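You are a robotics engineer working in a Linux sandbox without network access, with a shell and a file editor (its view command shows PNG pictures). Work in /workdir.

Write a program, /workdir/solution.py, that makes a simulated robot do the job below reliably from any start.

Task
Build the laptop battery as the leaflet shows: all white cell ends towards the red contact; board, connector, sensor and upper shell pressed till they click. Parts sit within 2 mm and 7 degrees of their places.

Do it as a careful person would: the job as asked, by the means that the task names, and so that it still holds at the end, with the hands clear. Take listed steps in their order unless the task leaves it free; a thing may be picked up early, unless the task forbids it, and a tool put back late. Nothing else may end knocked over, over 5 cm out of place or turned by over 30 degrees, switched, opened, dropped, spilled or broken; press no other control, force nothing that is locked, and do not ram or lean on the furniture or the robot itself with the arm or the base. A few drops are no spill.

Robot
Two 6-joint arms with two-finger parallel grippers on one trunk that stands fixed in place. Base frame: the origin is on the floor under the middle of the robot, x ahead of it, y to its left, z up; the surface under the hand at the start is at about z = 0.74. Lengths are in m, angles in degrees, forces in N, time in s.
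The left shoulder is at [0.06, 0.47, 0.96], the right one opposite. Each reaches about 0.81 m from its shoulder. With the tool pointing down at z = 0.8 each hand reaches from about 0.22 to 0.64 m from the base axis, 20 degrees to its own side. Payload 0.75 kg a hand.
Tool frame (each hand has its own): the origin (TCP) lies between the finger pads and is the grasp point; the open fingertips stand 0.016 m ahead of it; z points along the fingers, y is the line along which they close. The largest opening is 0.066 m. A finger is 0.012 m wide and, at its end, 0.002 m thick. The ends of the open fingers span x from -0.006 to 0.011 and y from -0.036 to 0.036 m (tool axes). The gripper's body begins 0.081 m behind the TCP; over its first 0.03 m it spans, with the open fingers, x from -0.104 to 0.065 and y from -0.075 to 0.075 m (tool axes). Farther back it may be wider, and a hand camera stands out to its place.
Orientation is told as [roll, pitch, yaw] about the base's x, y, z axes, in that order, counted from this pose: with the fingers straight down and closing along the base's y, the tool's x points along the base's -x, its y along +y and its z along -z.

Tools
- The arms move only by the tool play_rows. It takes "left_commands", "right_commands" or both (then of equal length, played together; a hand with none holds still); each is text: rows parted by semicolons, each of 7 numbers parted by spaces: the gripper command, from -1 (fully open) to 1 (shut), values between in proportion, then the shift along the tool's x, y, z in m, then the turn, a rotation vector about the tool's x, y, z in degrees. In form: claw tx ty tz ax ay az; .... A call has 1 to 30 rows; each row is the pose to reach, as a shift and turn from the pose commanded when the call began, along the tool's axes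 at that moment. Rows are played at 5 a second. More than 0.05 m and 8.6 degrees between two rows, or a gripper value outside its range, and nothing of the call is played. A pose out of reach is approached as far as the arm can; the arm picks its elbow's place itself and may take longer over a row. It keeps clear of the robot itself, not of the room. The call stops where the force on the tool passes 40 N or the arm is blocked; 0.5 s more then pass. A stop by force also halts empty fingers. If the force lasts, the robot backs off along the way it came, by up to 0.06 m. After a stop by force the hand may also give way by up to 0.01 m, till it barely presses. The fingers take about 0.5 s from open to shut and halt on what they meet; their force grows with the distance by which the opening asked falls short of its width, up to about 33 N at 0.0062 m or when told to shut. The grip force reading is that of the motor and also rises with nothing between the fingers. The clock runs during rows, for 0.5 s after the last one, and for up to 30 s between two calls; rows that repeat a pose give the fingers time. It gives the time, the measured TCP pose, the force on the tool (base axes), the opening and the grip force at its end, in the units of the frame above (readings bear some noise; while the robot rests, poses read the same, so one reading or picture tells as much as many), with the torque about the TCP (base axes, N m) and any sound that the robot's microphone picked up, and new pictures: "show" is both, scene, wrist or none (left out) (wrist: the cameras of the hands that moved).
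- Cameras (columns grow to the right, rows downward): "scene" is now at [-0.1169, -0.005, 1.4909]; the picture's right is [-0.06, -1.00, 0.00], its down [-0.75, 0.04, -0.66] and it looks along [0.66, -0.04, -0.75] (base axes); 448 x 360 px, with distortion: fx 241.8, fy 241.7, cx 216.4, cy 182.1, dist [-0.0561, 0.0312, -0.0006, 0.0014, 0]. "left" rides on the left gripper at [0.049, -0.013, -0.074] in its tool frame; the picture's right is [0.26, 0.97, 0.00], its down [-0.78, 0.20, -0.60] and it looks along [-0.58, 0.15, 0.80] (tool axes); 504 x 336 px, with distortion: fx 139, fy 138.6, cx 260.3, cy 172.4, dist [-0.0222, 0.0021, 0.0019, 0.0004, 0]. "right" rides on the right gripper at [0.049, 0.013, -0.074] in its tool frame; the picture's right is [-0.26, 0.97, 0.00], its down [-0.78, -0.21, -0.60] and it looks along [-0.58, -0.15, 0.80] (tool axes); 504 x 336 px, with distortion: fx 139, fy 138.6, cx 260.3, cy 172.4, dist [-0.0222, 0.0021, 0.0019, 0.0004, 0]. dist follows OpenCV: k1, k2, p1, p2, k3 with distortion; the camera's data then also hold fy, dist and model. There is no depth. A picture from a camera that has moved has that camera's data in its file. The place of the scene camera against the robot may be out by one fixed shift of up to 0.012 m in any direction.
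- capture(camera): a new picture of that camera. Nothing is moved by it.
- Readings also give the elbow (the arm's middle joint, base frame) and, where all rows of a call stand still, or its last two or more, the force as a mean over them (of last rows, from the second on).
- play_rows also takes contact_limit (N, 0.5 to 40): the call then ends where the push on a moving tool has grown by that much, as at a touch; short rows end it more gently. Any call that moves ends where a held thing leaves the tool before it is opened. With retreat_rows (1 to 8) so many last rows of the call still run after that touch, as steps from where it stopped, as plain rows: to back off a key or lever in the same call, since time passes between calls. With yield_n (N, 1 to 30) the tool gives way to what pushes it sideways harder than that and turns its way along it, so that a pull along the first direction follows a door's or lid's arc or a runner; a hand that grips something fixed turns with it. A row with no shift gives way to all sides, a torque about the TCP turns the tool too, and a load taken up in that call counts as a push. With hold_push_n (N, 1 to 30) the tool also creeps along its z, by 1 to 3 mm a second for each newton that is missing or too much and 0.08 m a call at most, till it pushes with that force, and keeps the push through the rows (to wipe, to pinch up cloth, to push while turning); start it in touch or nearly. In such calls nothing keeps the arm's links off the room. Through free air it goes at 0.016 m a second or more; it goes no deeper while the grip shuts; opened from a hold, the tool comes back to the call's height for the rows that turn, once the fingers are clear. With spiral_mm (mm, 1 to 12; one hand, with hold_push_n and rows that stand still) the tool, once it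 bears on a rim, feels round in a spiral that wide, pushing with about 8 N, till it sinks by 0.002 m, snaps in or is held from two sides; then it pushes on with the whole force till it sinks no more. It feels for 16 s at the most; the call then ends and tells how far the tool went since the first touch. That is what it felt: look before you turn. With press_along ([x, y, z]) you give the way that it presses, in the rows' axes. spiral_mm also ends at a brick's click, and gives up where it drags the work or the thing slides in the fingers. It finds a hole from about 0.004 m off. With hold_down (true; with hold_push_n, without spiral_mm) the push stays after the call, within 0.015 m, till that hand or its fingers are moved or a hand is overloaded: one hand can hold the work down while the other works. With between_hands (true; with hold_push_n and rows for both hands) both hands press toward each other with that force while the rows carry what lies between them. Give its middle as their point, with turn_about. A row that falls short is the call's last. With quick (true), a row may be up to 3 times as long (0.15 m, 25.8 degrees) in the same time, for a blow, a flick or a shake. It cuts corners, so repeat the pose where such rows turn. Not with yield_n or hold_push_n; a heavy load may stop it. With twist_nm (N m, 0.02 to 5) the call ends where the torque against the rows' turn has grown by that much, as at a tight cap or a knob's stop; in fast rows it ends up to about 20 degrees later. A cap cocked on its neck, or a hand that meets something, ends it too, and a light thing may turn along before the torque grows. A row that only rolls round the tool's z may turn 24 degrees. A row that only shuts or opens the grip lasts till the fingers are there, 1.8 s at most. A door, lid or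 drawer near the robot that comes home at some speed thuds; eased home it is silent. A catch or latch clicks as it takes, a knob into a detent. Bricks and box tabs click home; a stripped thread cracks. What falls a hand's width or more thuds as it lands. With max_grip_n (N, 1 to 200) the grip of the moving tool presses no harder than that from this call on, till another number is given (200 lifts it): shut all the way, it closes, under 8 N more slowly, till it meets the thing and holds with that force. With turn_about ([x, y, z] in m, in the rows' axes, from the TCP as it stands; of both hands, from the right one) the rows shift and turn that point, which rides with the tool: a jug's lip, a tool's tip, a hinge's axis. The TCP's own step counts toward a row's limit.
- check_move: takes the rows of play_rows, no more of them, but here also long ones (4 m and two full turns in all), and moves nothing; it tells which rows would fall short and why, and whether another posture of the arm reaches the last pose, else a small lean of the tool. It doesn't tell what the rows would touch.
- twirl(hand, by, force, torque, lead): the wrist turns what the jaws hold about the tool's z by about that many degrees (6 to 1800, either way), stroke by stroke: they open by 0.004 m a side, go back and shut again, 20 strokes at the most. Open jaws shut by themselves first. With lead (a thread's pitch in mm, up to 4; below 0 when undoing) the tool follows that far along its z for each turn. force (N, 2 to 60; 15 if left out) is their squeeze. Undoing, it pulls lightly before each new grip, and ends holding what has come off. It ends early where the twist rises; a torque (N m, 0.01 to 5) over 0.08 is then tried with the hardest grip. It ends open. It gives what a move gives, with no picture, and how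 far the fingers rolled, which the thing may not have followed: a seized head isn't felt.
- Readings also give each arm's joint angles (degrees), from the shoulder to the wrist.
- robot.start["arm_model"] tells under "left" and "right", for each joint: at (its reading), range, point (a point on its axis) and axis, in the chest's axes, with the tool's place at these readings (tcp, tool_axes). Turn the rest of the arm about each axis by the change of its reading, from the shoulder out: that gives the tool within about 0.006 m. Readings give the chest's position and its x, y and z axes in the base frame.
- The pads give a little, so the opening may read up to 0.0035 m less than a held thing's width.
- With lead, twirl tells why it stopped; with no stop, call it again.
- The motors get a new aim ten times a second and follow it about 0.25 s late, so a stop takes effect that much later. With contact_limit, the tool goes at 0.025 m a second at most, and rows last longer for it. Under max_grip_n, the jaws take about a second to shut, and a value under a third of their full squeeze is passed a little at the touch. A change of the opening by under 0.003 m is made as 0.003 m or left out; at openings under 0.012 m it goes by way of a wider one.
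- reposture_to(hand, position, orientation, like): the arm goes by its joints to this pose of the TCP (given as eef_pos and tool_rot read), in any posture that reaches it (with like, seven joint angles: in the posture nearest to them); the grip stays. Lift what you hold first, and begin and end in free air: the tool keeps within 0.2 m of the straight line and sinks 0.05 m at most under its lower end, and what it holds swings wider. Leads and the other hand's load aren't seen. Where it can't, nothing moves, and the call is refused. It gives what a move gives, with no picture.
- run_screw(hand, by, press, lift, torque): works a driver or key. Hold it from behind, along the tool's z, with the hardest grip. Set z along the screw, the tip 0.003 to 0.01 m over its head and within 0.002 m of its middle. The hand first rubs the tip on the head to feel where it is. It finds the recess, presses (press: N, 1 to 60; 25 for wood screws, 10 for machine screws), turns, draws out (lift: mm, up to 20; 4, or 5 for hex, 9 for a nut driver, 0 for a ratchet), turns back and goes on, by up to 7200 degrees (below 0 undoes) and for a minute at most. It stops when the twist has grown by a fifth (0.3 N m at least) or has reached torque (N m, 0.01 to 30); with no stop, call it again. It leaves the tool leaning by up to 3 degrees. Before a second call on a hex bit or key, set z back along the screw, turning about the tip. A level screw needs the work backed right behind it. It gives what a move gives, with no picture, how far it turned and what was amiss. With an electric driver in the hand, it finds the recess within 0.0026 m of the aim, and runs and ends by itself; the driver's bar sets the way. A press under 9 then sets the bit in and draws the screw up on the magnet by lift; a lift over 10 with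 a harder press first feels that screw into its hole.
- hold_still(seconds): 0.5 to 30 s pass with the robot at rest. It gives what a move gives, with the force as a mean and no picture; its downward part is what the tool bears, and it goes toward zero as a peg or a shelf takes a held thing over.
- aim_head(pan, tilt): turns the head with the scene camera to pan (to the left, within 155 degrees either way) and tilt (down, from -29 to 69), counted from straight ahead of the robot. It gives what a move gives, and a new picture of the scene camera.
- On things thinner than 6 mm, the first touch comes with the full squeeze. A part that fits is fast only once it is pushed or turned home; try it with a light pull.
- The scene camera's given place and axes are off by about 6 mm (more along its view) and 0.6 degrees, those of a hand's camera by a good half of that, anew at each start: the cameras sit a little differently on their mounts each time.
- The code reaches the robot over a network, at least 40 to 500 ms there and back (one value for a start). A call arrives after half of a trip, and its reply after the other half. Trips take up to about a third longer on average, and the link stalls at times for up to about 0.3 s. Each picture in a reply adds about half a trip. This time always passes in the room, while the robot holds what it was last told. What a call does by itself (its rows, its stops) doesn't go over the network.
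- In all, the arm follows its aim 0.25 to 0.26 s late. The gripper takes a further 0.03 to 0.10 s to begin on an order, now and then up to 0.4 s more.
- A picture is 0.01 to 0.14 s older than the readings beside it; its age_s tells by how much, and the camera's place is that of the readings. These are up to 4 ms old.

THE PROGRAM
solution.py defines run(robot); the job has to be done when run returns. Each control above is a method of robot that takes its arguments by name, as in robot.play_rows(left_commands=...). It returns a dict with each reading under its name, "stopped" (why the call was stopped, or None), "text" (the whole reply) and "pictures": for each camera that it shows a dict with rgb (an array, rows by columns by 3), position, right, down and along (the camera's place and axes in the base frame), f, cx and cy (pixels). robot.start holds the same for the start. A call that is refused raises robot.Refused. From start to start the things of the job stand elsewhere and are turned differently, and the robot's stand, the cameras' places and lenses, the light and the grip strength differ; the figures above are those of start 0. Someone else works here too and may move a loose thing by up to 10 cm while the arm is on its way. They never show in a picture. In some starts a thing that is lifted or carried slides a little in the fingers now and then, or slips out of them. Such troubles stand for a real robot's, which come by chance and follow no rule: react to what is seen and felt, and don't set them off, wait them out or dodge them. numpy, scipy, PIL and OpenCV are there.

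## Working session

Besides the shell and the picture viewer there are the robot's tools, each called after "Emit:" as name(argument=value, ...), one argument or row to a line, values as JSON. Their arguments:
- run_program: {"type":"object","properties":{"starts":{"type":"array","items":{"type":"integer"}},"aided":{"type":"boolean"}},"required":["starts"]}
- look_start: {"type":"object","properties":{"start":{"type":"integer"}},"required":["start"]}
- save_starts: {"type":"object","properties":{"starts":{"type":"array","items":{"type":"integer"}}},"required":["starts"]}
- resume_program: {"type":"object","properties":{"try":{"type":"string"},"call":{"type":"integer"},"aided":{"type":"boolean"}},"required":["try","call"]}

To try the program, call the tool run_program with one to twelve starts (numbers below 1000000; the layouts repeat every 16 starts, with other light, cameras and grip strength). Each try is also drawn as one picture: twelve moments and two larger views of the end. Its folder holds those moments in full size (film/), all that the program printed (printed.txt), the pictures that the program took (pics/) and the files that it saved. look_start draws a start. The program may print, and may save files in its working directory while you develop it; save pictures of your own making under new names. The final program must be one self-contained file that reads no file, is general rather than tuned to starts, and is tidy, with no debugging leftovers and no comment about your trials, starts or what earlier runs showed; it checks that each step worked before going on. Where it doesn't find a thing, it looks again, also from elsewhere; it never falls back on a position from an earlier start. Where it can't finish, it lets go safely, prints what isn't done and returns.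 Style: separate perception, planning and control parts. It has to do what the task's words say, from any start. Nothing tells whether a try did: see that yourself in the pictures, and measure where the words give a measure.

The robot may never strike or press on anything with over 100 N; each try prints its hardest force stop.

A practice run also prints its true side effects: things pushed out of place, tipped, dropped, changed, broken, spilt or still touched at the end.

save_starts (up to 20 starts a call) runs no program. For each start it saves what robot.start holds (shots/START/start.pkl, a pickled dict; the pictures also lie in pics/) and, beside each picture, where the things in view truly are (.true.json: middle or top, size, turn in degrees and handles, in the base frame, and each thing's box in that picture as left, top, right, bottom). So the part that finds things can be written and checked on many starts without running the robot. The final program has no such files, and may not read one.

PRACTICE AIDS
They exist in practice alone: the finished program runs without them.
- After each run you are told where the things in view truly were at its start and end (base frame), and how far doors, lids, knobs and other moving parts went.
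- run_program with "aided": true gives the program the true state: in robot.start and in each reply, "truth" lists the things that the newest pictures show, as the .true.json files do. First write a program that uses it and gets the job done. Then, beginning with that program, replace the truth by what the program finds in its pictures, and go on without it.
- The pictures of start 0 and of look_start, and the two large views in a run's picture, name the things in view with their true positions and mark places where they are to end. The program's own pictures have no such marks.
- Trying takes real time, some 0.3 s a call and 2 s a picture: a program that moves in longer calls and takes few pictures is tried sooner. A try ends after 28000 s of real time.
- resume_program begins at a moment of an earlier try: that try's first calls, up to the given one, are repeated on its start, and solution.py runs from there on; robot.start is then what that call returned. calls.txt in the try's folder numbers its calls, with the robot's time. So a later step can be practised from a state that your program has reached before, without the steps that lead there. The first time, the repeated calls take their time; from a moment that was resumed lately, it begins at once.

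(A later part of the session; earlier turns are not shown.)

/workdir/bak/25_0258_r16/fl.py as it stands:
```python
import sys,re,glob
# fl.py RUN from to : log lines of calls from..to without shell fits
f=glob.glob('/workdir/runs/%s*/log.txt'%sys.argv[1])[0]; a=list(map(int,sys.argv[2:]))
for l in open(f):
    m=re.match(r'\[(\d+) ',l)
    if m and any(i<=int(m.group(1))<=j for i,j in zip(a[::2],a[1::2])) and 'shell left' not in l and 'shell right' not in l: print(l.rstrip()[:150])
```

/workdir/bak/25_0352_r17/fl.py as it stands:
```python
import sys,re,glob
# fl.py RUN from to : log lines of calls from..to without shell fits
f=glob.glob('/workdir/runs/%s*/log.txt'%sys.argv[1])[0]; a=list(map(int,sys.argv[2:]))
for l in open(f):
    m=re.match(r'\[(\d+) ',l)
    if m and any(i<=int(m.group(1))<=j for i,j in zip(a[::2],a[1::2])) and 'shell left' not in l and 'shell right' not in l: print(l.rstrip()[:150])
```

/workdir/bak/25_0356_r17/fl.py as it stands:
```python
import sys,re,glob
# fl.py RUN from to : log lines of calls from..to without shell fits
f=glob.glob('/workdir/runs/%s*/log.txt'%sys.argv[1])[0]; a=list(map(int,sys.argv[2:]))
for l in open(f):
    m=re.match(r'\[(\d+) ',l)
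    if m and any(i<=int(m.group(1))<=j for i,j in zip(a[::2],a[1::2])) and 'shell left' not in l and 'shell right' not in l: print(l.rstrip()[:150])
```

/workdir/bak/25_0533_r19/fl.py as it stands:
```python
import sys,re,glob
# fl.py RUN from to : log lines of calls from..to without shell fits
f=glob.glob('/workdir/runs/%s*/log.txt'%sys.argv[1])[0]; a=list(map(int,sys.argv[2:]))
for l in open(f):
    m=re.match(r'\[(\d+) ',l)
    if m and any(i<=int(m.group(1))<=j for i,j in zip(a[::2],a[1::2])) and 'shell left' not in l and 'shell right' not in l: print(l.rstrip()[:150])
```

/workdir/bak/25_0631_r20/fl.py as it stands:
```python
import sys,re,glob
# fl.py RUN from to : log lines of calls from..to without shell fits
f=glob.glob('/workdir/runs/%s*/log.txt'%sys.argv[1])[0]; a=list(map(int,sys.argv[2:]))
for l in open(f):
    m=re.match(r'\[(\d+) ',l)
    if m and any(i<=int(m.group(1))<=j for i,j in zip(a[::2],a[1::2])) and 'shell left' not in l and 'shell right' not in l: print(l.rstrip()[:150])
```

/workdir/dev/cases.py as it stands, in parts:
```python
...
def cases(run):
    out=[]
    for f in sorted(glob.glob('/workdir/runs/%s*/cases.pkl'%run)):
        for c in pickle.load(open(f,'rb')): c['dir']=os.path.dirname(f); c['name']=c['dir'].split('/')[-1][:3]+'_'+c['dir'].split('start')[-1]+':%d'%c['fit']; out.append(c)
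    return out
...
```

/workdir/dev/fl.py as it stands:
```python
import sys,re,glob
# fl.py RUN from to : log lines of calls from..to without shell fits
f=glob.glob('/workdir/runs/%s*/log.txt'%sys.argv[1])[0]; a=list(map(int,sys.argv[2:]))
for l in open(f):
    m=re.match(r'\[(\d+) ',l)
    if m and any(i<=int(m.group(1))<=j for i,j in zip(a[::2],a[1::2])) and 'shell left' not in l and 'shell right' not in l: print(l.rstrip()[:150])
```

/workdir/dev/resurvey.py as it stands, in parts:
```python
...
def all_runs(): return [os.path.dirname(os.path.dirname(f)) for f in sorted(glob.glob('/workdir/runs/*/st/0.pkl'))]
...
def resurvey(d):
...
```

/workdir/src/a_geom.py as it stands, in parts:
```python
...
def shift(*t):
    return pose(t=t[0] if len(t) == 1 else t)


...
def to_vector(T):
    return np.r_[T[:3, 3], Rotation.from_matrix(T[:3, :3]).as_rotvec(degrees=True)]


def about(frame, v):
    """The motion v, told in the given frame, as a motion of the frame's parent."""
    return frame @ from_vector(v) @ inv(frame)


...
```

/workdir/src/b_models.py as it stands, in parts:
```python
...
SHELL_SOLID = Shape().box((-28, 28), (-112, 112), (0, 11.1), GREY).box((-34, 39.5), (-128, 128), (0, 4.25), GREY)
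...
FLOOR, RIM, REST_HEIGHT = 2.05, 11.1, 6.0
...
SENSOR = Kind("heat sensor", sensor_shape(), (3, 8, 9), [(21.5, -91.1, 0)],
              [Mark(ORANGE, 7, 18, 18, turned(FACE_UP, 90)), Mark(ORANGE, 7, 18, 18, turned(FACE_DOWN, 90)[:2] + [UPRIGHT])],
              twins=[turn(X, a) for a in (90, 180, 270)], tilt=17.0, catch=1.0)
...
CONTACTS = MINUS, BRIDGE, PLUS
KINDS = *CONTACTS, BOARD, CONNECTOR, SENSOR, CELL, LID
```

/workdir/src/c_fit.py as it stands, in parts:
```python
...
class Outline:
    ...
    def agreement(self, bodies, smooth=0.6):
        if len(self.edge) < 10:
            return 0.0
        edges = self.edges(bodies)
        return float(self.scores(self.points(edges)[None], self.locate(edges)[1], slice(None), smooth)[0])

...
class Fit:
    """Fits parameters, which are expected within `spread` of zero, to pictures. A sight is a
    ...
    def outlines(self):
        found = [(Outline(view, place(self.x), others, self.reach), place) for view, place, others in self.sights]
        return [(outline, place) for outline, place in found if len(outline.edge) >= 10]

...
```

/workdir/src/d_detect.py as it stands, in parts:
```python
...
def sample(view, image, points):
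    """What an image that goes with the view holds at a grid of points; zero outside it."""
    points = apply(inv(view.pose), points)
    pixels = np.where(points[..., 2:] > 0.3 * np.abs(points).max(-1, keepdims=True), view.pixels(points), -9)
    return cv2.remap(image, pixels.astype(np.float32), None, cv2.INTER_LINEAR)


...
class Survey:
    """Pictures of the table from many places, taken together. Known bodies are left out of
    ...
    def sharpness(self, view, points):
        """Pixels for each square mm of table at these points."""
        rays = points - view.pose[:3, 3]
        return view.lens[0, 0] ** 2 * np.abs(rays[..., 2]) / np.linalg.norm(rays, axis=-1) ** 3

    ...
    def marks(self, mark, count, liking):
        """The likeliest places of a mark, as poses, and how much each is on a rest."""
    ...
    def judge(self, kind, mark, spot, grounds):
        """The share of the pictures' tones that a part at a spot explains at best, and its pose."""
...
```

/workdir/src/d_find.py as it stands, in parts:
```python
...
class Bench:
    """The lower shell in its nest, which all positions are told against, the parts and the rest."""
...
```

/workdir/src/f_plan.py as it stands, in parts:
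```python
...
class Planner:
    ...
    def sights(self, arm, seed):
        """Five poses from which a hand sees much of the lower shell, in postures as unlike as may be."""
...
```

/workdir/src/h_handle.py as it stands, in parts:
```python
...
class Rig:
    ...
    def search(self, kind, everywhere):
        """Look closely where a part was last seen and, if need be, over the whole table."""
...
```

```bash
cd /workdir && cat > dev/t_sv.py <<'E'
from resurvey import *
runs=all_runs()[int(sys.argv[1])::2]; out=[]
for d in runs:
    S,views,sc,truth=resurvey(d); B=Bench(); B.shell=S['shell']
    sv=Survey(views+[sc],[(SHELL_SOLID,B.shell)])
    for kind in KINDS:
        liking=functools.partial(B.liking,kind,True); mark=kind.marks[0]
        for spot,on_rest in sv.marks(mark,len(kind.places)+6,liking):
            share,T=sv.judge(kind,mark,spot,(REST_HEIGHT*min(1,2.5*on_rest),))
            ts=[np.linalg.norm((t-T)[:2,3]) for k,t in truth if k is kind]; off=min(ts+[999])
            ag=[]
            if kind in CONTACTS or kind is SENSOR:
                point=spot[None,None,:3,3]
                worth=[float((sv.sharpness(v,point)*sample(v,f,point))[0,0]) for v,f in zip(sv.views,sv.open)]
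                for k in np.argsort(worth)[::-1][:3]:
                    v=sv.views[k]
                    f=Fit([(v,lambda x:[(kind.shape,about(shift(T[:3,3]),x)@T)],v.hand+sv.known)],(4,4,1.5,.3,.3,5),reach=500.).search((1.6,.8),300)
                    o=f.outlines(); ag.append(o[0][0].agreement(f.sights[0][1](f.x)) if o else np.nan)
            out.append(dict(run=os.path.basename(d),kind=KINDS.index(kind),share=share,like=float(liking(spot[:3,3],on_rest)),on_rest=on_rest,off=off,T=T,ag=ag,which=int(np.argmin(ts)) if ts else -1,n=len(ts)))
    print(d,flush=True)
pickle.dump(out,open('/workdir/dev/sv%s.pkl'%sys.argv[1],'wb'))
E
(time dev/py dev/t_sv.py 0 >/tmp/a0 2>&1) 2>&1 | grep real & dev/py dev/t_sv.py 1 > /tmp/a1 2>&1; wait; tail -3 /tmp/a0 /tmp/a1
```

```text
Still running in the background as job /tmp/bash_jobs.1000/9fd3873bc71f (pid 10522).
```

```bash
cd /workdir && python3 dev/fl.py 020_start99 215 262 | cut -c1-150; cat dev/fits.py
```

```text
[215 510]  fit 83 lying plus contact agr 0.23 len 186 [-0.1 -0.4 -0.3 0.6 -0.0 -0.3] share 0.34 [0.0]
[215 510]    truth lying err [0.3 -0.4 0.8] tool [0.3 0.4 -0.8] start off 1.1 tilt 0
[215 510] review plus contact [-0.6 0.1 0.7 -0.3 0.1 0.7] True
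[215 510] === STEP 4 control board cpu 70
[215 510] plan control board inf None [622.0 -130.0 743.1]
[215 510] pull right [639.3 -171.1 758.5] [0.4 0.1 -0.9] [-26.0 0.0 -0.0]
[216 515]  fit 84 lying control board agr 0.26 len 546 [5.4 -6.1 2.5 -1.7 -0.6 2.2] share 0.47 [0.0 -241.5]
[216 515]    truth lying err [-0.6 -2.1 2.6] tool [1.9 0.5 -2.8] start off 7.2 tilt 93
[216 515]  fit 85 lying control board agr 0.18 len 470 [4.4 -14.4 0.8 -3.1 -1.3 1.9] share -0.09 [0.0 -144.9]
[216 515]    truth lying err [-1.6 29.6 0.9] tool [-26.5 -13.2 1.4] start off 44.4 tilt 93
[216 515]  fit 86 lying control board agr 0.17 len 478 [4.0 3.6 2.8 -3.7 0.2 1.8] share -0.07 [0.0 -143.6]
[216 515]    truth lying err [-2.0 27.6 2.9] tool [-24.7 -12.7 -0.7] start off 24.7 tilt 93
[216 515]  fit 87 lying control board agr 0.26 len 547 [5.3 13.3 3.2 -2.2 0.1 2.1] share 0.47 [0.0 -240.7]
[216 515]    truth lying err [-0.7 -2.7 3.3] tool [2.4 0.6 -3.6] start off 17.1 tilt 93
[216 515]  fit 88 lying control board agr 0.14 len 685 [7.2 4.0 1.0 -2.5 -1.3 2.2] share -0.83 [0.0 -256.9]
[216 515]    truth lying err [1.2 -32.0 1.1] tool [28.6 13.9 -3.6] start off 36.5 tilt 93 UNSEEN
[216 515] plan control board inf None [627.4 -136.1 745.6]
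[216 515] pull right [646.3 -176.3 762.6] [0.4 0.1 -0.9] [-63.0 -2.4 -0.0]
[217 518]  fit 89 lying control board agr 0.28 len 480 [0.0 -0.2 0.4 0.1 -0.5 0.1] share 0.41 [0.0]
[217 518]    truth lying err [-0.6 -2.4 2.9] tool [2.1 0.5 -3.2] start off 3.4 tilt 93
[217 518]  fit 90 lying control board agr 0.20 len 454 [0.3 -8.6 0.3 -1.2 -1.2 -0.1] share -0.05 [0.0]
[217 518]    truth lying err [-1.8 29.2 1.7] tool [-26.1 -13.3 0.8] start off 37.9 tilt 93
[217 518]  fit 91 lying control board agr 0.21 len 450 [-0.5 9.1 1.0 -3.2 0.2 -0.5] share -0.01 [0.0]
[217 518]    truth lying err [-1.9 26.9 3.0] tool [-24.0 -12.7 -0.7] start off 18.0 tilt 93
[217 518]  fit 92 lying control board agr 0.27 len 482 [-1.0 18.7 1.0 -0.6 1.1 -0.1] share 0.41 [0.0]
[217 518]    truth lying err [-0.8 -3.4 4.1] tool [3.0 0.6 -4.4] start off 22.3 tilt 93
[217 518]  fit 93 lying control board agr 0.13 len 666 [-0.4 5.8 1.6 2.0 -4.1 0.4] share -1.45 [0.0]
[217 518]    truth lying err [0.6 -36.2 5.3] tool [32.4 14.9 -8.4] start off 42.3 tilt 93 UNSEEN
[221 528] pulled [-1.1 -1.5 4.5]
[225 534]  fit 94 lying control board agr 0.03 len 389 [-14.5 -1.3 -5.3 0.5 9.0 1.3] share -1.26 [0.0]
[225 534]    truth lying err [13.4 -1.4 -2.7] tool [7.3 -8.9 7.5] start off 28.0 tilt 93 UNSEEN
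[225 534]  fit 95 lying control board agr 0.02 len 242 [-8.5 -1.2 -0.2 0.8 2.0 -28.1] share -1.72 [0.0]
[225 534]    truth lying err [43.2 30.8 1.1] tool [-6.1 -49.5 18.1] start off 60.7 tilt 93 UNSEEN
[225 534]  fit 96 lying control board agr 0.04 len 313 [-3.6 -7.5 0.1 2.5 1.5 -13.6] share -1.59 [0.0]
[225 534]    truth lying err [36.1 8.4 2.1] tool [10.1 -33.5 12.5] start off 42.8 tilt 93 UNSEEN
[225 534]  fit 97 lying control board agr 0.03 len 388 [-3.8 12.9 -4.2 0.8 2.1 -1.0] share -1.23 [0.0]
[225 534]    truth lying err [12.2 -3.3 -1.0] tool [8.6 -7.7 5.3] start off 23.0 tilt 93 UNSEEN
[225 534]  fit 98 lying control board agr 0.03 len 563 [11.3 1.7 0.9 -7.4 -1.6 -5.1] share -1.39 [0.0]
[225 534]    truth lying err [15.3 -30.6 4.7] tool [34.6 0.9 -1.2] start off 32.8 tilt 93 UNSEEN
[225 534] TROUBLE the control board is not where it was seen
[238 576] found control board (0.72,572,-135,748) (-0.81,561,-189,749) (-1,602,-170,747) (-1,538,-132,747) (-1,590,-188,747)
[238 576] plan control board 5.4 (right,False) (left,True) [572.0 -134.8 747.8]
[239 583]  fit 99 lying control board agr 0.28 len 610 [0.7 -4.5 -1.8 -2.0 2.6 -0.8] share 0.46 [0.0 -290.5]
[239 583]    truth lying err [-0.3 -2.3 2.9] tool [1.1 0.5 -3.5] start off 5.4 tilt 93
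[239 583]  fit 100 lying control board agr 0.22 len 440 [1.9 -13.6 -1.8 -1.8 0.1 -0.6] share 0.18 [0.0 -99.6]
[239 583]    truth lying err [-3.3 28.4 3.0] tool [-27.8 0.3 7.1] start off 42.6 tilt 93
[239 583]  fit 101 lying control board agr 0.22 len 459 [-0.2 3.4 0.1 -3.3 1.3 -1.0] share 0.14 [0.0 -115.4]
[239 583]    truth lying err [-3.3 25.5 4.9] tool [-25.8 0.6 4.3] start off 22.8 tilt 93
[239 583]  fit 102 lying control board agr 0.27 len 617 [-1.6 13.2 0.3 -3.5 7.2 -1.2] share 0.45 [0.0 -316.1]
[239 583]    truth lying err [-0.5 -4.5 5.1] tool [2.4 0.9 -6.3] start off 18.3 tilt 93
[239 583]  fit 103 lying control board agr 0.14 len 860 [-0.7 3.2 -0.3 -3.3 2.1 -1.2] share -1.07 [0.0 -246.1]
[239 583]    truth lying err [2.5 -34.4 4.4] tool [30.8 1.0 -16.1] start off 38.0 tilt 93 UNSEEN
[240 586]  fit 104 lying control board agr 0.28 len 1283 [0.1 -0.3 0.1 -0.3 1.6 -0.3] share 0.41 [0.0]
[240 586]    truth lying err [-0.3 -2.6 3.1] tool [1.5 0.6 -3.7] start off 3.7 tilt 93
[244 591] at the grasp right [0.2 -0.1 -4.1]
[246 594] gap 0.0 of 18.0
[246 594] TROUBLE the fingers have not got the control board
[248 598] plan control board 10.6 (right,False) (left,True) [572.7 -139.6 746.1]
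[249 599]  fit 105 lying control board agr 0.23 len 412 [-8.0 -1.4 -0.3 0.6 -1.3 -0.3] share 0.50 [0.0]
[249 599]    truth lying err [-0.2 -3.0 2.8] tool [2.0 0.7 -3.5] start off 8.5 tilt 93
[249 599]  fit 106 lying control board agr 0.16 len 297 [-7.1 -7.1 -1.9 0.4 0.0 -0.4] share 0.25 [0.0]
[249 599]    truth lying err [-2.9 31.2 -0.1] tool [-29.8 0.2 9.8] start off 38.5 tilt 93
[249 599]  fit 107 lying control board agr 0.22 len 413 [-6.4 -18.6 -2.1 1.7 -1.7 -0.3] share 0.50 [0.0]
[249 599]    truth lying err [-0.3 -0.2 0.4] tool [0.1 0.4 -0.4] start off 19.4 tilt 93
[249 599]  fit 108 lying control board agr 0.23 len 420 [-9.6 14.8 2.4 -0.9 -0.4 -0.4] share 0.49 [0.0]
[249 599]    truth lying err [-0.1 -6.7 6.1] tool [4.5 1.2 -7.8] start off 23.8 tilt 93
[249 599]  fit 109 lying control board agr 0.09 len 500 [-9.0 8.7 1.0 -5.4 -3.2 -0.2] share -0.78 [0.0]
[249 599]    truth lying err [2.2 -32.7 5.3] tool [29.6 1.0 -15.1] start off 43.1 tilt 93 UNSEEN
[250 602]  fit 110 lying control board agr 0.26 len 943 [-0.2 1.0 -1.1 0.5 -0.3 -0.1] share 0.55 [0.0]
[250 602]    truth lying err [-0.4 -1.9 1.7] tool [1.3 0.7 -2.2] start off 4.1 tilt 93
[254 607] at the grasp right [-1.7 0.8 -4.2]
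[254 607] TROUBLE the fingers do not get to the control board
[256 611] plan control board 10.4 (right,False) (left,True) [564.6 -139.9 744.7]
[257 612]  fit 111 lying control board agr 0.27 len 617 [-0.3 -1.5 1.6 -1.5 4.6 -0.3] share 0.48 [0.0]
[257 612]    truth lying err [-0.7 -3.5 3.3] tool [2.2 1.2 -4.2] start off 2.6 tilt 93
[257 612]  fit 112 lying control board agr 0.21 len 430 [0.6 -8.4 -0.7 -2.2 -0.6 -0.2] share 0.26 [0.0]
[257 612]    truth lying err [-3.0 29.5 0.4] tool [-28.2 0.4 9.2] start off 38.1 tilt 93
[257 612]  fit 113 lying control board agr 0.26 len 615 [1.3 -20.4 0.9 -0.9 2.9 -0.1] share 0.48 [0.0]
[257 612]    truth lying err [-0.7 -2.4 2.3] tool [1.5 1.0 -2.9] start off 18.2 tilt 93
[257 612]  fit 114 lying control board agr 0.14 len 788 [0.2 -9.1 2.5 -7.9 3.6 -1.1] share -0.83 [0.0]
[257 612]    truth lying err [1.4 -30.9 4.5] tool [27.8 1.5 -14.2] start off 22.0 tilt 93 UNSEEN
[257 612]  fit 115 lying control board agr 0.14 len 884 [-1.1 5.1 3.9 -2.7 7.0 -0.3] share -1.18 [0.0]
[257 612]    truth lying err [1.6 -36.7 6.2] tool [32.8 1.9 -17.7] start off 42.0 tilt 93 UNSEEN
[257 612] plan control board 11.9 (right,False) (left,True) [564.3 -141.5 746.3]
[257 612] TROUBLE the control board cannot be picked up
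import sys,glob,cv2
from mont import mont
ims=[]
for a in sys.argv[1:]:
    if '_' in a: run=glob.glob('/workdir/runs/%s*/fit'%a)[0]; continue
    i,j=map(int,(a.split('-')*2)[:2]) if '-' in a else (int(a),int(a))
    ims+=[cv2.imread('%s/%03d.jpg'%(run,k)) for k in range(i,j+1)]
ims=[i for i in ims if i is not None]
mont(ims,min(5,len(ims)),'v/a.png')
```

```bash
cd /workdir && dev/py dev/at.py 020_start99 574 -134 745 235 300 90 330
```

```text
13
```

View /workdir/v/a.png

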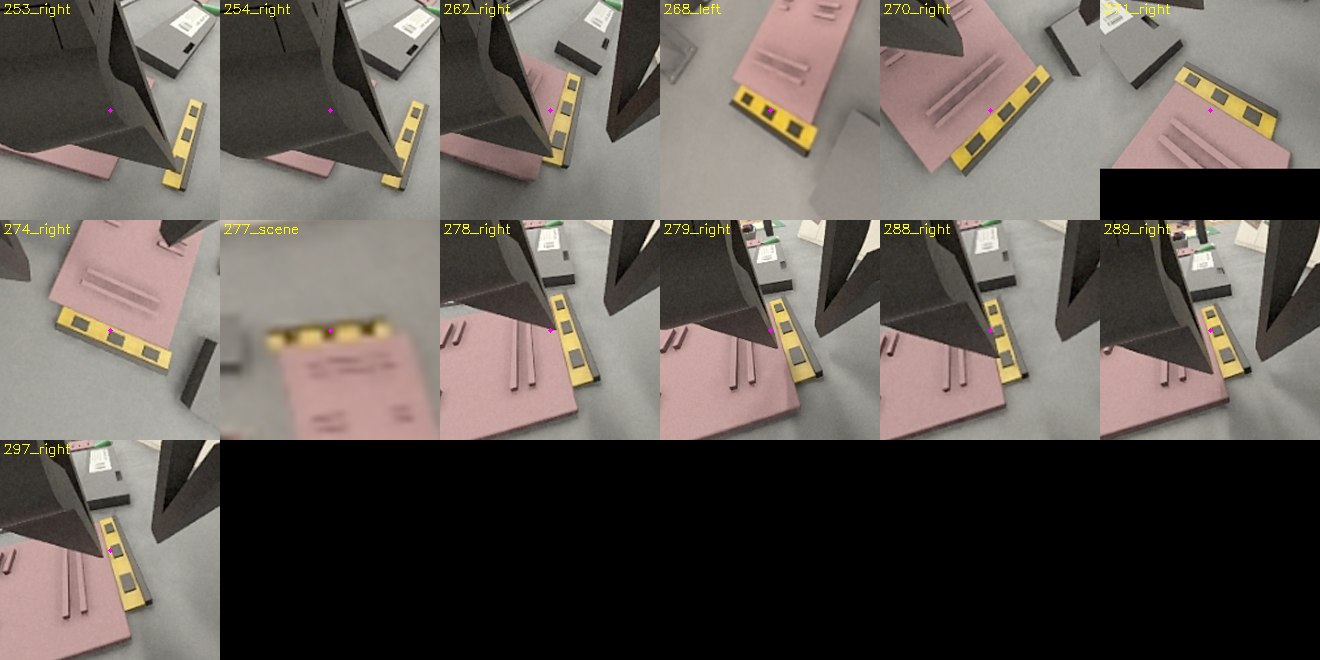

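```bash
cd /workdir && python3 dev/fl.py 020_start107 327 476 | cut -c1-150 | grep -v "press [0-9] " | head -150; cat /tmp/a0 /tmp/a1 | wc -l
```

```text
[327 700]  fit 131 held heat sensor agr 0.11 len 89 [0.1 -0.0 0.3 -0.3 0.1 0.1] share 0.14 [0.0]
[327 700]    truth held err [0.7 0.2 0.0] tool [0.7 -0.2 0.2] start off 0.6 tilt 70 UNSEEN
[327 700] plan heat sensor 2.3 (right,False) [406.7 -2.8 839.0]
[328 704]  fit 133 held heat sensor agr 0.52 len 89 [0.8 0.0 0.3 -0.3 0.0 0.0] share 0.73 [0.0]
[328 704]    truth held err [0.7 1.5 -1.0] tool [0.6 0.7 1.7] start off 1.6 tilt 17
[329 706]  fit 135 held heat sensor agr 0.52 len 90 [-0.2 0.0 -0.1 -0.1 0.4 -0.0] share 0.67 [0.0]
[329 706]    truth held err [0.7 0.4 -1.3] tool [-0.1 0.7 1.4] start off 1.6 tilt 1
[331 710] felt toe 6.9 heel 7.0 back 1.0 across 0.0 error -2.1
[332 712]  fit 137 held heat sensor agr 0.52 len 89 [-0.1 0.0 0.0 -0.0 -0.4 -0.0] share 0.71 [0.0]
[332 712]    truth held err [1.2 1.1 -1.6] tool [-0.1 1.2 1.9] start off 2.3 tilt 17
[334 714] hover toe 11.7 heel 16.3 back 2.7 across -0.4
[335 716] dip toe 4.8 heel 9.5 back 2.7 across 0.7 wanted 3.0
[336 718] slide toe 4.6 heel 9.2 back 1.1 across 0.1
[337 719] heel toe 3.1 heel 5.9 back 0.9 across 0.3
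[338 720] level toe 2.6 heel 2.6 back -0.4 across 0.2
[339 722]  fit 139 held heat sensor agr 0.53 len 76 [-0.2 -0.0 -0.1 -0.0 0.3 -0.1] share 0.63 [0.0]
[339 722]    truth held err [0.6 0.9 -1.8] tool [0.2 0.6 2.0] start off 2.2 tilt 0
[339 722] down toe 2.2 heel 2.3 back 0.0 across 0.2
[344 728]  fit 141 held heat sensor agr 0.53 len 75 [0.1 -0.0 -0.0 -0.0 -0.2 -0.1] share 0.64 [0.0]
[344 728]    truth held err [-0.4 0.2 -1.7] tool [-0.4 -0.3 1.7] start off 1.9 tilt 1
[344 728] down toe 2.3 heel 2.2 back 0.2 across 0.2
[347 732] press 10 reads 22 [-1.1 -1.0 -0.7]
[348 733] press 12 reads 19 [-1.2 -1.0 -0.6]
[349 734] press 14 reads 22 [-1.4 -1.1 -0.7]
[350 736] press 16 reads 22 [-1.5 -1.2 -0.8]
[351 737] press 18 reads 22 [-1.4 -1.1 -0.8]
[352 738] press 20 reads 30 [-1.4 -1.2 -0.8]
[353 739] press 22 reads 27 [-1.5 -1.2 -0.8]
[354 740] STOPPED stopped in row 2 (right hand): the force on the tool passed its limit at 40 N (the readings are from after the stop); the commanded 
[354 740] TROUBLE the right arm was stopped
[356 743] plan heat sensor 7.6 (right,False) (right,False) [522.9 -23.8 776.2]
[358 751]  fit 142 held heat sensor agr 0.17 len 90 [-0.3 -0.0 0.4 -0.0 0.3 0.0] share 0.03 [0.0]
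[358 751]    truth held err [1.9 1.2 -0.2] tool [0.2 -2.2 0.3] start off 2.3 tilt 1
[364 760]  fit 143 lying heat sensor agr 0.49 len 80 [-0.3 0.4 -0.1 -0.3 0.1 0.1] share 0.62 [0.0]
[364 760]    truth lying err [2.0 0.9 -0.6] tool [0.4 -2.1 0.8] start off 2.4 tilt 0
[364 760]  fit 144 lying heat sensor agr 0.26 len 117 [-4.8 -2.7 0.6 0.0 -0.1 0.6] share -0.63 [0.0]
[364 760]    truth lying err [6.8 5.5 -6.0] tool [-1.9 -8.7 5.7] start off 15.6 tilt 0 UNSEEN
[364 760]  fit 145 lying heat sensor agr 0.19 len 144 [5.1 5.4 0.7 0.0 -0.0 0.3] share -1.02 [0.0]
[364 760]    truth lying err [-1.9 -1.8 -5.8] tool [-1.6 2.6 5.6] start off 12.0 tilt 0 UNSEEN
[364 760] plan heat sensor 3.6 (right,False) [567.0 -271.1 748.4]
[366 768]  fit 146 lying heat sensor agr 0.39 len 130 [0.6 -0.9 0.4 -0.8 -0.5 0.2] share 0.91 [0.0]
[366 768]    truth lying err [2.7 0.0 -0.3] tool [-1.5 2.1 0.8] start off 2.3 tilt 0
[367 769]  fit 147 lying heat sensor agr 0.34 len 284 [0.3 -0.1 0.0 0.0 -0.3 0.4] share 0.80 [0.0]
[367 769]    truth lying err [2.9 -0.1 -0.2] tool [-1.7 2.2 0.9] start off 2.7 tilt 0
[370 773] at the grasp right [0.0 0.6 0.2]
[371 775] gap 5.4 of 6.0
[372 777]  fit 148 held heat sensor agr 0.28 len 109 [-1.3 -0.1 -0.1 0.1 1.2 -0.1] share 0.48 [0.0]
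[372 777]    truth held err [3.5 -0.5 -1.0] tool [-2.1 2.3 1.8] start off 3.2 tilt 0
[372 777] plan heat sensor 2.6 (right,False) [567.5 -274.5 772.0]
[374 784]  fit 150 held heat sensor agr 0.30 len 110 [-0.3 -0.1 -0.1 -0.5 0.5 -0.0] share 0.76 [0.0]
[374 784]    truth held err [0.7 3.1 -1.5] tool [-1.5 -0.8 3.1] start off 3.5 tilt 17
[375 786]  fit 152 held heat sensor agr 0.38 len 109 [0.1 -0.0 0.1 0.2 0.5 -0.1] share 0.79 [0.0]
[375 786]    truth held err [0.8 2.7 -3.0] tool [-1.4 -0.8 3.8] start off 4.0 tilt 1
[377 790] felt toe 6.5 heel 6.6 back 0.5 across -2.3 error -2.5
[378 791]  fit 154 held heat sensor agr 0.26 len 110 [0.0 0.1 0.1 -0.6 0.2 0.1] share 0.60 [0.0]
[378 791]    truth held err [0.4 3.3 -1.7] tool [-1.5 -0.4 3.4] start off 3.7 tilt 18
[382 796] hover toe 13.0 heel 17.6 back 2.0 across 0.0
[383 798] dip toe 4.5 heel 9.2 back 3.6 across 0.9 wanted 3.0
[384 800] slide toe 5.2 heel 9.8 back 2.9 across -0.5
[385 801] slide toe 4.4 heel 9.0 back 3.3 across -0.3
[386 802] slide toe 4.4 heel 9.0 back 3.2 across -0.4
[387 804] heel toe 3.9 heel 6.4 back 2.5 across -0.4
[388 805] level toe 3.1 heel 3.1 back 1.3 across -0.2
[389 807]  fit 156 held heat sensor agr 0.41 len 63 [-0.1 0.0 -0.1 -0.2 -0.9 -0.1] share 0.48 [0.0]
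[389 807]    truth held err [0.1 3.2 -2.6] tool [-1.9 -0.0 3.6] start off 4.1 tilt 2
[389 807] down toe 1.8 heel 2.0 back 2.4 across -0.3
[392 811] press 10 reads 24 [-0.4 -0.3 -0.2]
[393 812] press 12 reads 22 [-0.5 -0.3 -0.3]
[394 813] press 14 reads 17 [-0.5 -0.3 -0.2]
[395 814] press 16 reads 25 [-0.5 -0.3 -0.3]
[396 815] press 18 reads 24 [-0.5 -0.3 -0.4]
[397 816] press 20 reads 19 [-0.7 -0.3 -0.3]
[398 817] STOPPED stopped in row 2 (right hand): the force on the tool passed its limit at 40 N (the readings are from after the stop); the commanded 
[398 817] TROUBLE the right arm was stopped
[400 820] plan heat sensor 9.8 (right,False) [522.0 -22.1 770.5]
[401 822]  fit 158 held heat sensor agr 0.33 len 102 [-0.3 0.2 0.2 -0.6 -0.3 0.7] share 0.69 [0.0]
[401 822]    truth held err [0.8 3.9 -2.2] tool [-1.7 -0.8 4.2] start off 4.3 tilt 18
[402 824]  fit 160 held heat sensor agr 0.37 len 102 [0.2 -0.1 0.0 -0.1 0.7 -0.1] share 0.74 [0.0]
[402 824]    truth held err [0.9 2.5 -2.3] tool [-1.5 -0.8 3.1] start off 3.6 tilt 2
[407 831] felt toe 6.8 heel 6.8 back -0.9 across -0.6 error -2.2
[408 833]  fit 162 held heat sensor agr 0.25 len 105 [0.0 0.0 0.0 -0.0 0.2 0.0] share 0.55 [0.0]
[408 833]    truth held err [-0.2 2.8 -1.6] tool [-1.2 0.3 3.0] start off 3.2 tilt 18
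[411 837] hover toe 11.7 heel 16.3 back 2.2 across 0.5
[412 838] dip toe 4.9 heel 9.6 back 3.7 across 0.5 wanted 3.0
[413 840] slide toe 5.5 heel 10.1 back 2.9 across -1.3
[414 841] slide toe 4.5 heel 9.1 back 3.5 across -1.0
[415 843] slide toe 4.4 heel 8.9 back 3.6 across -1.1
[416 844] heel toe 3.8 heel 6.4 back 2.7 across -1.1
[417 846] level toe 3.2 heel 3.2 back 1.5 across -1.0
[418 847]  fit 164 held heat sensor agr 0.42 len 59 [-0.0 -0.0 -0.1 -0.1 -0.7 -0.1] share 0.43 [0.0]
[418 847]    truth held err [-0.0 3.0 -2.4] tool [-1.9 0.1 3.3] start off 3.9 tilt 2
[418 847] down toe 1.8 heel 1.9 back 2.2 across -0.3
[421 851] press 10 reads 15 [-0.3 -0.0 -0.3]
[422 852] press 12 reads 13 [-0.3 -0.1 -0.3]
[423 853] press 14 reads 19 [-0.4 -0.1 -0.3]
[424 854] press 16 reads 17 [-0.4 -0.2 -0.3]
[425 856] press 18 reads 29 [-0.6 -0.4 -0.5]
[426 857] press 20 reads 40 [-0.5 -0.4 -0.7]
[430 863]  fit 166 lying heat sensor agr 0.35 len 88 [-0.3 -0.0 -1.1 -0.0 -0.4 -0.1] share 0.47 [0.0]
[430 863]    truth lying err [0.2 0.9 -1.5] tool [-0.3 -0.1 1.7] start off 1.1 tilt 0
[430 863] review heat sensor [-0.3 -0.0 0.4 -0.3 -0.0 0.4] True
[433 873]  fit 168 lying heat sensor agr 0.42 len 64 [0.3 -0.3 0.2 -0.0 0.0 0.0] share 0.45 [0.0]
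[433 873]    truth lying err [0.5 0.5 -1.3] tool [-0.0 -1.0 1.1] start off 1.8 tilt 0
[441 883] press 10 reads 21 [-3.2 1.1 -2.5]
[442 884] press 12 reads 17 [-3.6 1.5 -2.5]
[443 885] press 14 reads 19 [-4.6 2.4 -3.3]
[444 886] press 16 reads 20 [-4.6 2.4 -3.4]
[445 887] press 18 reads 25 [-5.9 2.7 -3.7]
[448 892]  fit 170 lying heat sensor agr 0.44 len 66 [0.2 0.2 -1.2 0.0 0.3 -0.1] share 0.42 [0.0]
[448 892]    truth lying err [0.6 -1.3 -0.8] tool [0.2 0.9 1.4] start off 1.6 tilt 0
[448 892] review heat sensor [0.1 -0.2 -0.9 0.1 -0.2 -0.9] True
[449 894]  fit 172 lying heat sensor agr 0.43 len 70 [0.1 -0.0 0.0 0.0 -0.0 0.1] share 0.39 [0.0]
[449 894]    truth lying err [0.7 -1.3 -0.8] tool [0.3 0.9 1.4] start off 1.7 tilt 0
[455 902] press 10 reads 15 [-3.5 0.9 -1.5]
[456 903] press 12 reads 24 [-3.6 0.9 -1.6]
[457 904] press 14 reads 19 [-5.1 1.4 -2.2]
[458 905] press 16 reads 22 [-5.9 1.7 -2.5]
[459 906] press 18 reads 22 [-7.8 2.4 -2.9]
[462 910]  fit 174 lying heat sensor agr 0.43 len 60 [0.2 -0.0 0.2 0.3 0.3 0.1] share 0.38 [0.0]
[462 910]    truth lying err [1.0 -0.3 -0.2] tool [0.8 0.2 0.6] start off 0.9 tilt 0
[462 910] review heat sensor [0.5 -0.2 -0.3 0.4 -0.2 -0.2] True
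[463 913]  fit 176 lying heat sensor agr 0.47 len 64 [-0.0 0.0 0.1 0.0 -0.0 0.1] share 0.45 [0.0]
[463 913]    truth lying err [0.9 -0.3 -0.2] tool [0.8 0.2 0.6] start off 1.0 tilt 0
[469 920] press 10 reads 19 [-2.9 0.8 -0.9]
[470 922] press 12 reads 18 [-4.5 1.4 -1.4]
[471 923] press 14 reads 20 [-4.8 1.6 -1.6]
[472 924] press 16 reads 24 [-5.4 1.8 -1.9]
[473 925] press 18 reads 23 [-7.3 2.3 -2.5]
[476 929]  fit 178 lying heat sensor agr 0.50 len 72 [-0.2 0.1 -0.3 0.1 -0.1 -0.1] share 0.47 [0.0]
[476 929]    truth lying err [-0.2 -1.2 -0.4] tool [-0.5 1.0 0.7] start off 1.3 tilt 0
[476 929] review heat sensor [0.3 -0.1 -0.5 0.2 -0.1 -0.4] True
[476 929] plan heat sensor 17.0 (right,False) [522.8 -24.2 750.6]
[476 929] pull left [533.6 -19.7 771.1] [0.4 -0.4 -0.8] [-88.0 -0.3 -0.0]
51
```

```bash
cd /workdir && ls runs/020_start107 runs/020_start107/pics | grep -c true; ls runs/020_start107; tail -n 3 /tmp/a0 /tmp/a1; dev/py dev/at.py 020_start107 515 -30 752 355 520 40 200
```

```text
0
calls.pkl
calls.txt
cases.pkl
film
film.png
fit
log.txt
pics
printed.txt
solution.py
st
==> /tmp/a0 <==
/workdir/runs/020_start107
/workdir/runs/020_start96
/workdir/runs/020_start99

==> /tmp/a1 <==
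/workdir/runs/020_start106
/workdir/runs/020_start109
/workdir/runs/020_start98
20
```

View /workdir/v/a.png

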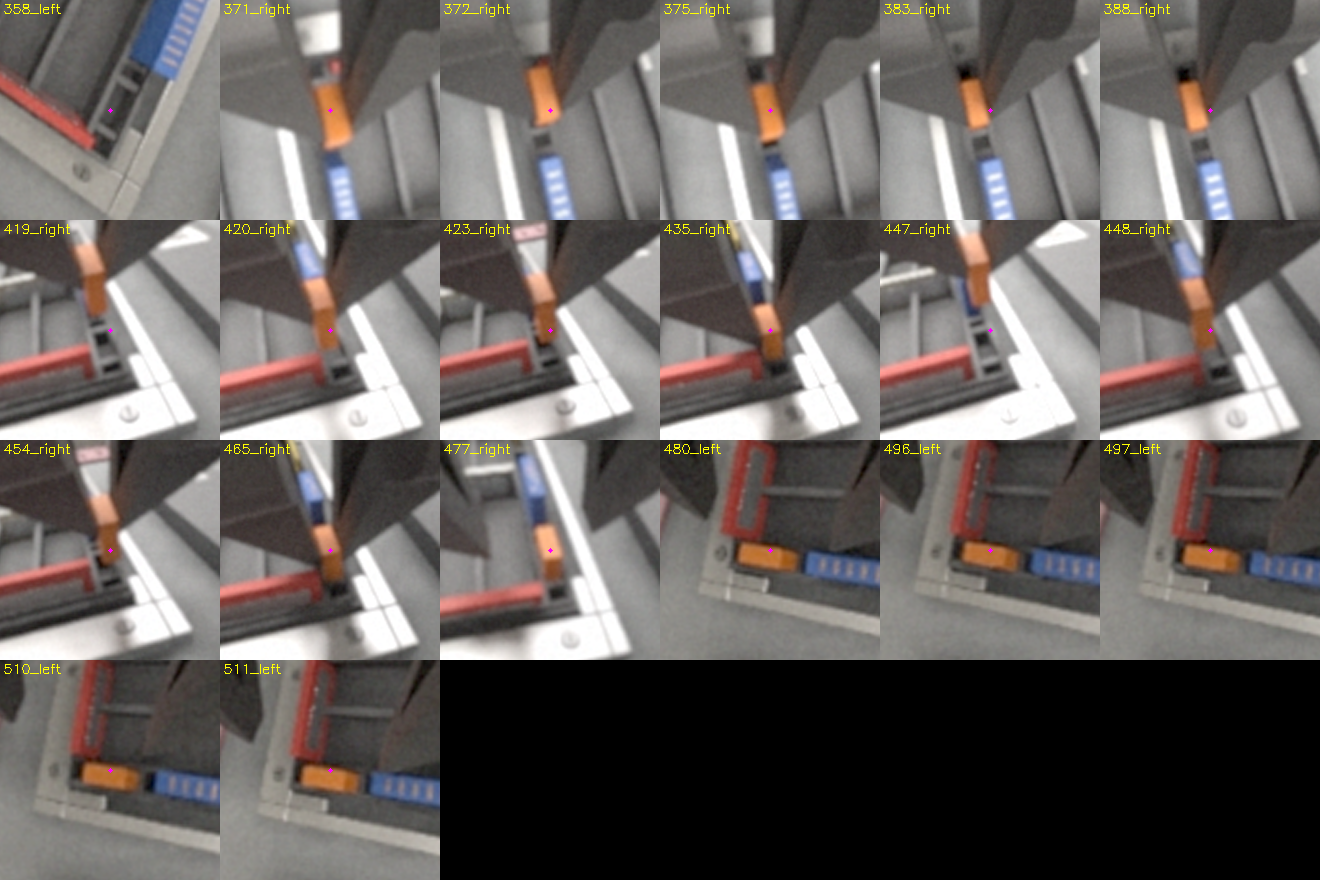

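```bash
cd /workdir && cat > dev/t.py <<'E'
from cases import *
for c in cases('020_start107'):
    if c['true'] and c['kind'] in (2,3,4,5) and abs(c['true']['centre'][0]-.51)<.03 and c['true']['centre'][2]<.765: print(c['name'],c['views'][-1]['n'],c['tag'],KINDS[c['kind']].name,c['true']['centre'],c['true']['yaw'],c['true']['tilt'],'F',to_vector(c['F']))
E
dev/py dev/t.py; python3 dev/fl.py 020_start107 264 290 | cut -c1-150; grep -n "shell right" runs/020_start107/log.txt | sed -n '20,60p' | cut -c1-130
```

```text
020_107:78 183 held plus contact [0.493, -0.044, 0.754] 89.0 9 F [3. 7. 0. 0. 0. 0.]
020_107:80 188 held plus contact [0.493, -0.044, 0.752] 89.0 6 F [3. 7. 0. 0. 0. 0.]
020_107:82 193 held plus contact [0.493, -0.044, 0.752] 89.0 5 F [3. 7. 0. 0. 0. 0.]
020_107:84 197 lying plus contact [0.493, -0.045, 0.751] 90.0 0 F [3. 7. 0. 0. 0. 0.]
020_107:101 229 held control board [0.52, 0.111, 0.752] 90.0 0 F [3. 7. 0. 0. 0. 0.]
020_107:118 283 held connector [0.52, 0.006, 0.758] 89.0 2 F [3. 7. 0. 0. 0. 0.]
020_107:139 339 held heat sensor [0.519, -0.032, 0.753] 90.0 0 F [3. 7. 0. 0. 0. 0.]
020_107:141 344 held heat sensor [0.52, -0.031, 0.753] 90.0 1 F [3. 7. 0. 0. 0. 0.]
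020_107:156 389 held heat sensor [0.519, -0.032, 0.753] 90.0 2 F [3. 7. 0. 0. 0. 0.]
020_107:164 418 held heat sensor [0.519, -0.032, 0.753] 90.0 2 F [3. 7. 0. 0. 0. 0.]
020_107:166 430 lying heat sensor [0.519, -0.032, 0.753] 90.0 0 F [3. 7. 0. 0. 0. 0.]
020_107:168 433 lying heat sensor [0.519, -0.032, 0.753] 90.0 0 F [3. 7. 0. 0. 0. 0.]
020_107:170 448 lying heat sensor [0.519, -0.03, 0.751] 89.0 0 F [3. 7. 0. 0. 0. 0.]
020_107:172 449 lying heat sensor [0.519, -0.03, 0.751] 89.0 0 F [3. 7. 0. 0. 0. 0.]
020_107:174 462 lying heat sensor [0.519, -0.031, 0.751] 90.0 0 F [3. 7. 0. 0. 0. 0.]
020_107:176 463 lying heat sensor [0.519, -0.031, 0.751] 90.0 0 F [3. 7. 0. 0. 0. 0.]
020_107:178 476 lying heat sensor [0.52, -0.03, 0.751] 90.0 0 F [3. 7. 0. 0. 0. 0.]
020_107:179 477 lying heat sensor [0.52, -0.03, 0.751] 90.0 0 F [3. 7. 0. 0. 0. 0.]
020_107:180 485 lying heat sensor [0.519, -0.031, 0.751] 90.0 0 F [3. 7. 0. 0. 0. 0.]
020_107:181 501 lying heat sensor [0.519, -0.031, 0.751] 90.0 0 F [3. 7. 0. 0. 0. 0.]
020_107:182 526 lying heat sensor [0.519, -0.031, 0.751] 90.0 0 F [3. 7. 0. 0. 0. 0.]
020_107:183 528 lying heat sensor [0.519, -0.031, 0.751] 90.0 0 F [3. 7. 0. 0. 0. 0.]
020_107:184 529 lying heat sensor [0.519, -0.031, 0.751] 90.0 0 F [3. 7. 0. 0. 0. 0.]
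020_107:202 570 held heat sensor [0.52, -0.032, 0.754] 91.0 0 F [3. 7. 0. 0. 0. 0.]
020_107:204 575 held heat sensor [0.52, -0.031, 0.754] 90.0 1 F [3. 7. 0. 0. 0. 0.]
020_107:206 590 lying heat sensor [0.519, -0.032, 0.753] 91.0 0 F [3. 7. 0. 0. 0. 0.]
020_107:208 593 lying heat sensor [0.519, -0.032, 0.753] 91.0 0 F [3. 7. 0. 0. 0. 0.]
020_107:210 610 lying heat sensor [0.519, -0.031, 0.753] 90.0 0 F [3. 7. 0. 0. 0. 0.]
[264 582]   pins side 1 facing 0.99 shown 57 period 6.0 swing 0.198 share 1.03
[264 582]   pins side -1 facing 0.99 shown 57 period 6.0 swing 0.198 share 1.03
[264 582]  fit 110 held connector agr 0.15 len 149 [0.1 0.0 -0.1 1.1 0.3 0.1] share 0.42 [0.0 -55.5]
[264 582]    truth held err [1.3 0.9 0.9] tool [1.1 -1.3 0.7] start off 1.7 tilt 68
[264 582] plan connector 2.8 (right,False) [403.3 -4.1 830.9]
[265 586]   pins side 1 facing 0.99 shown 57 period 6.0 swing 0.164 share 0.85
[265 586]   pins side -1 facing 0.99 shown 57 period 6.0 swing 0.164 share 0.85
[265 586]  fit 112 held connector agr 0.35 len 152 [0.3 -0.2 -0.1 -1.8 0.8 -0.8] share 0.66 [0.0 -67.3]
[265 586]    truth held err [1.1 -0.3 -0.6] tool [-0.6 1.1 0.3] start off 1.5 tilt 9
[266 589]   pins side 1 facing 0.99 shown 57 period 6.0 swing 0.143 share 0.74
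[266 589]  fit 114 held connector agr 0.37 len 152 [-0.0 0.1 0.0 -0.5 0.6 -0.1] share 0.49 [0.0]
[266 589]    truth held err [1.0 -0.0 -0.9] tool [-0.4 1.0 0.8] start off 1.3 tilt 1
[268 593] felt toe 7.2 heel 7.3 back 0.4 across 0.6 error -1.8
[269 594]   pins side 1 facing 0.99 shown 57 period 6.0 swing 0.165 share 0.86
[269 594]  fit 116 held connector agr 0.35 len 152 [0.0 -0.1 -0.1 0.6 0.1 0.2] share 0.56 [0.0]
[269 594]    truth held err [0.7 -0.2 -0.8] tool [-0.7 0.7 0.5] start off 1.2 tilt 8
[270 596] hover toe 13.0 heel 18.9 back 3.1 across 0.2
[271 598] dip toe 5.1 heel 11.3 back 2.1 across 1.8 wanted 2.2
[272 600] slide toe 4.6 heel 10.6 back 0.7 across 1.5
[273 601] heel toe 6.2 heel 8.0 back 0.2 across 1.6
[274 602] slide toe 4.4 heel 10.2 back 0.3 across 1.0
[275 604] heel toe 6.0 heel 7.5 back 0.2 across 0.5
[276 605] heel toe 5.2 heel 6.7 back 0.1 across 0.5
[277 606] heel toe 6.7 heel 8.2 back -0.0 across 1.0
[278 608] slide toe 4.4 heel 9.9 back 0.2 across 0.8
[279 609] heel toe 5.7 heel 7.2 back 0.1 across 0.7
[280 610] heel toe 5.8 heel 7.1 back 0.0 across 0.2
[281 611] heel toe 6.4 heel 7.7 back -0.2 across 0.5
[282 613] level toe 5.2 heel 5.3 back 0.5 across 1.2
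[283 614]   pins side 1 facing 0.99 shown 57 period 6.0 swing 0.146 share 0.75
[283 614]  fit 118 held connector agr 0.37 len 128 [0.1 0.1 -0.1 -0.1 0.3 0.5] share 0.67 [0.0]
[283 614]    truth held err [-0.2 -0.2 -1.3] tool [-0.8 -0.2 1.0] start off 1.5 tilt 2
[283 614] down toe 4.5 heel 4.6 back 0.9 across 0.2
[284 616] SOUND ['heard: snap']
[284 616] press 6 reads 17 [-1.2 -0.9 -2.5]
[288 622] === STEP 6 heat sensor cpu 79
[288 622] plan heat sensor 9.2 (right,False) (left,False) (right,True) [357.5 -270.0 743.0]
[289 628]  fit 120 lying heat sensor agr 0.53 len 155 [2.7 -3.7 0.9 -0.6 0.8 -1.2] share 0.80 [0.0 -37.9 -20.2 -40.5]
[289 628]    truth lying err [2.2 -1.7 0.9] tool [-2.2 -1.7 -1.0] start off 2.1 tilt 90
[290 629]  fit 121 lying heat sensor agr 0.53 len 346 [0.4 0.0 -0.1 0.4 -0.2 0.1] share 0.51 [0.0 -63.9 -100.3 -115.3]
[290 629]    truth lying err [2.6 -1.7 0.8] tool [-2.6 -1.6 -0.8] start off 2.9 tilt 90
390:[339 722]  fit 138 shell right agr 0.39 len 2857 [0.6 -0.7 0.2 0.2 -0.2 0.2]
394:[344 728]  fit 140 shell right agr 0.42 len 2785 [-1.4 -1.4 0.2 0.7 -0.5 -0.1]
428:[374 784]  fit 149 shell right agr 0.44 len 1710 [-0.2 0.4 1.4 0.8 -0.8 -1.0]
431:[375 786]  fit 151 shell right agr 0.40 len 1587 [0.2 0.1 1.4 0.4 -0.6 -0.1]
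435:[378 791]  fit 153 shell right agr 0.45 len 1452 [0.3 0.5 0.3 0.1 -0.2 -1.0]
445:[389 807]  fit 155 shell right agr 0.42 len 1540 [-0.3 0.5 1.4 0.9 -0.4 -0.2]
460:[401 822]  fit 157 shell right agr 0.42 len 1765 [-0.5 -0.3 1.6 -0.2 -0.5 -1.0]
463:[402 824]  fit 159 shell right agr 0.41 len 1584 [0.2 -0.1 -0.1 0.4 -0.5 0.0]
467:[408 833]  fit 161 shell right agr 0.47 len 1474 [0.4 0.8 0.2 0.1 -0.6 -0.9]
477:[418 847]  fit 163 shell right agr 0.42 len 1534 [0.0 0.3 1.1 0.6 -0.3 -0.3]
489:[430 863]  fit 165 shell right agr 0.34 len 1575 [0.0 -0.3 0.1 0.1 -0.3 0.4]
581:[553 1144]  fit 193 shell right agr 0.34 len 2628 [-0.8 0.6 -0.9 -0.2 -0.5 0.5]
584:[554 1146]  fit 195 shell right agr 0.36 len 2782 [0.6 0.2 -0.1 1.1 -0.1 0.2]
588:[557 1151]  fit 197 shell right agr 0.38 len 2652 [-0.5 -0.7 -0.3 -0.2 -0.6 0.8]
593:[561 1157]  fit 199 shell right agr 0.41 len 2660 [-0.3 -0.6 -0.4 0.6 0.0 0.1]
601:[570 1170]  fit 201 shell right agr 0.42 len 2788 [0.7 -0.8 -0.1 0.2 -0.3 -0.0]
605:[575 1176]  fit 203 shell right agr 0.41 len 2835 [-1.6 -0.9 -0.1 0.3 -0.3 0.3]
620:[590 1195]  fit 205 shell right agr 0.35 len 2949 [0.7 1.7 -0.3 0.1 -0.1 -0.2]
```

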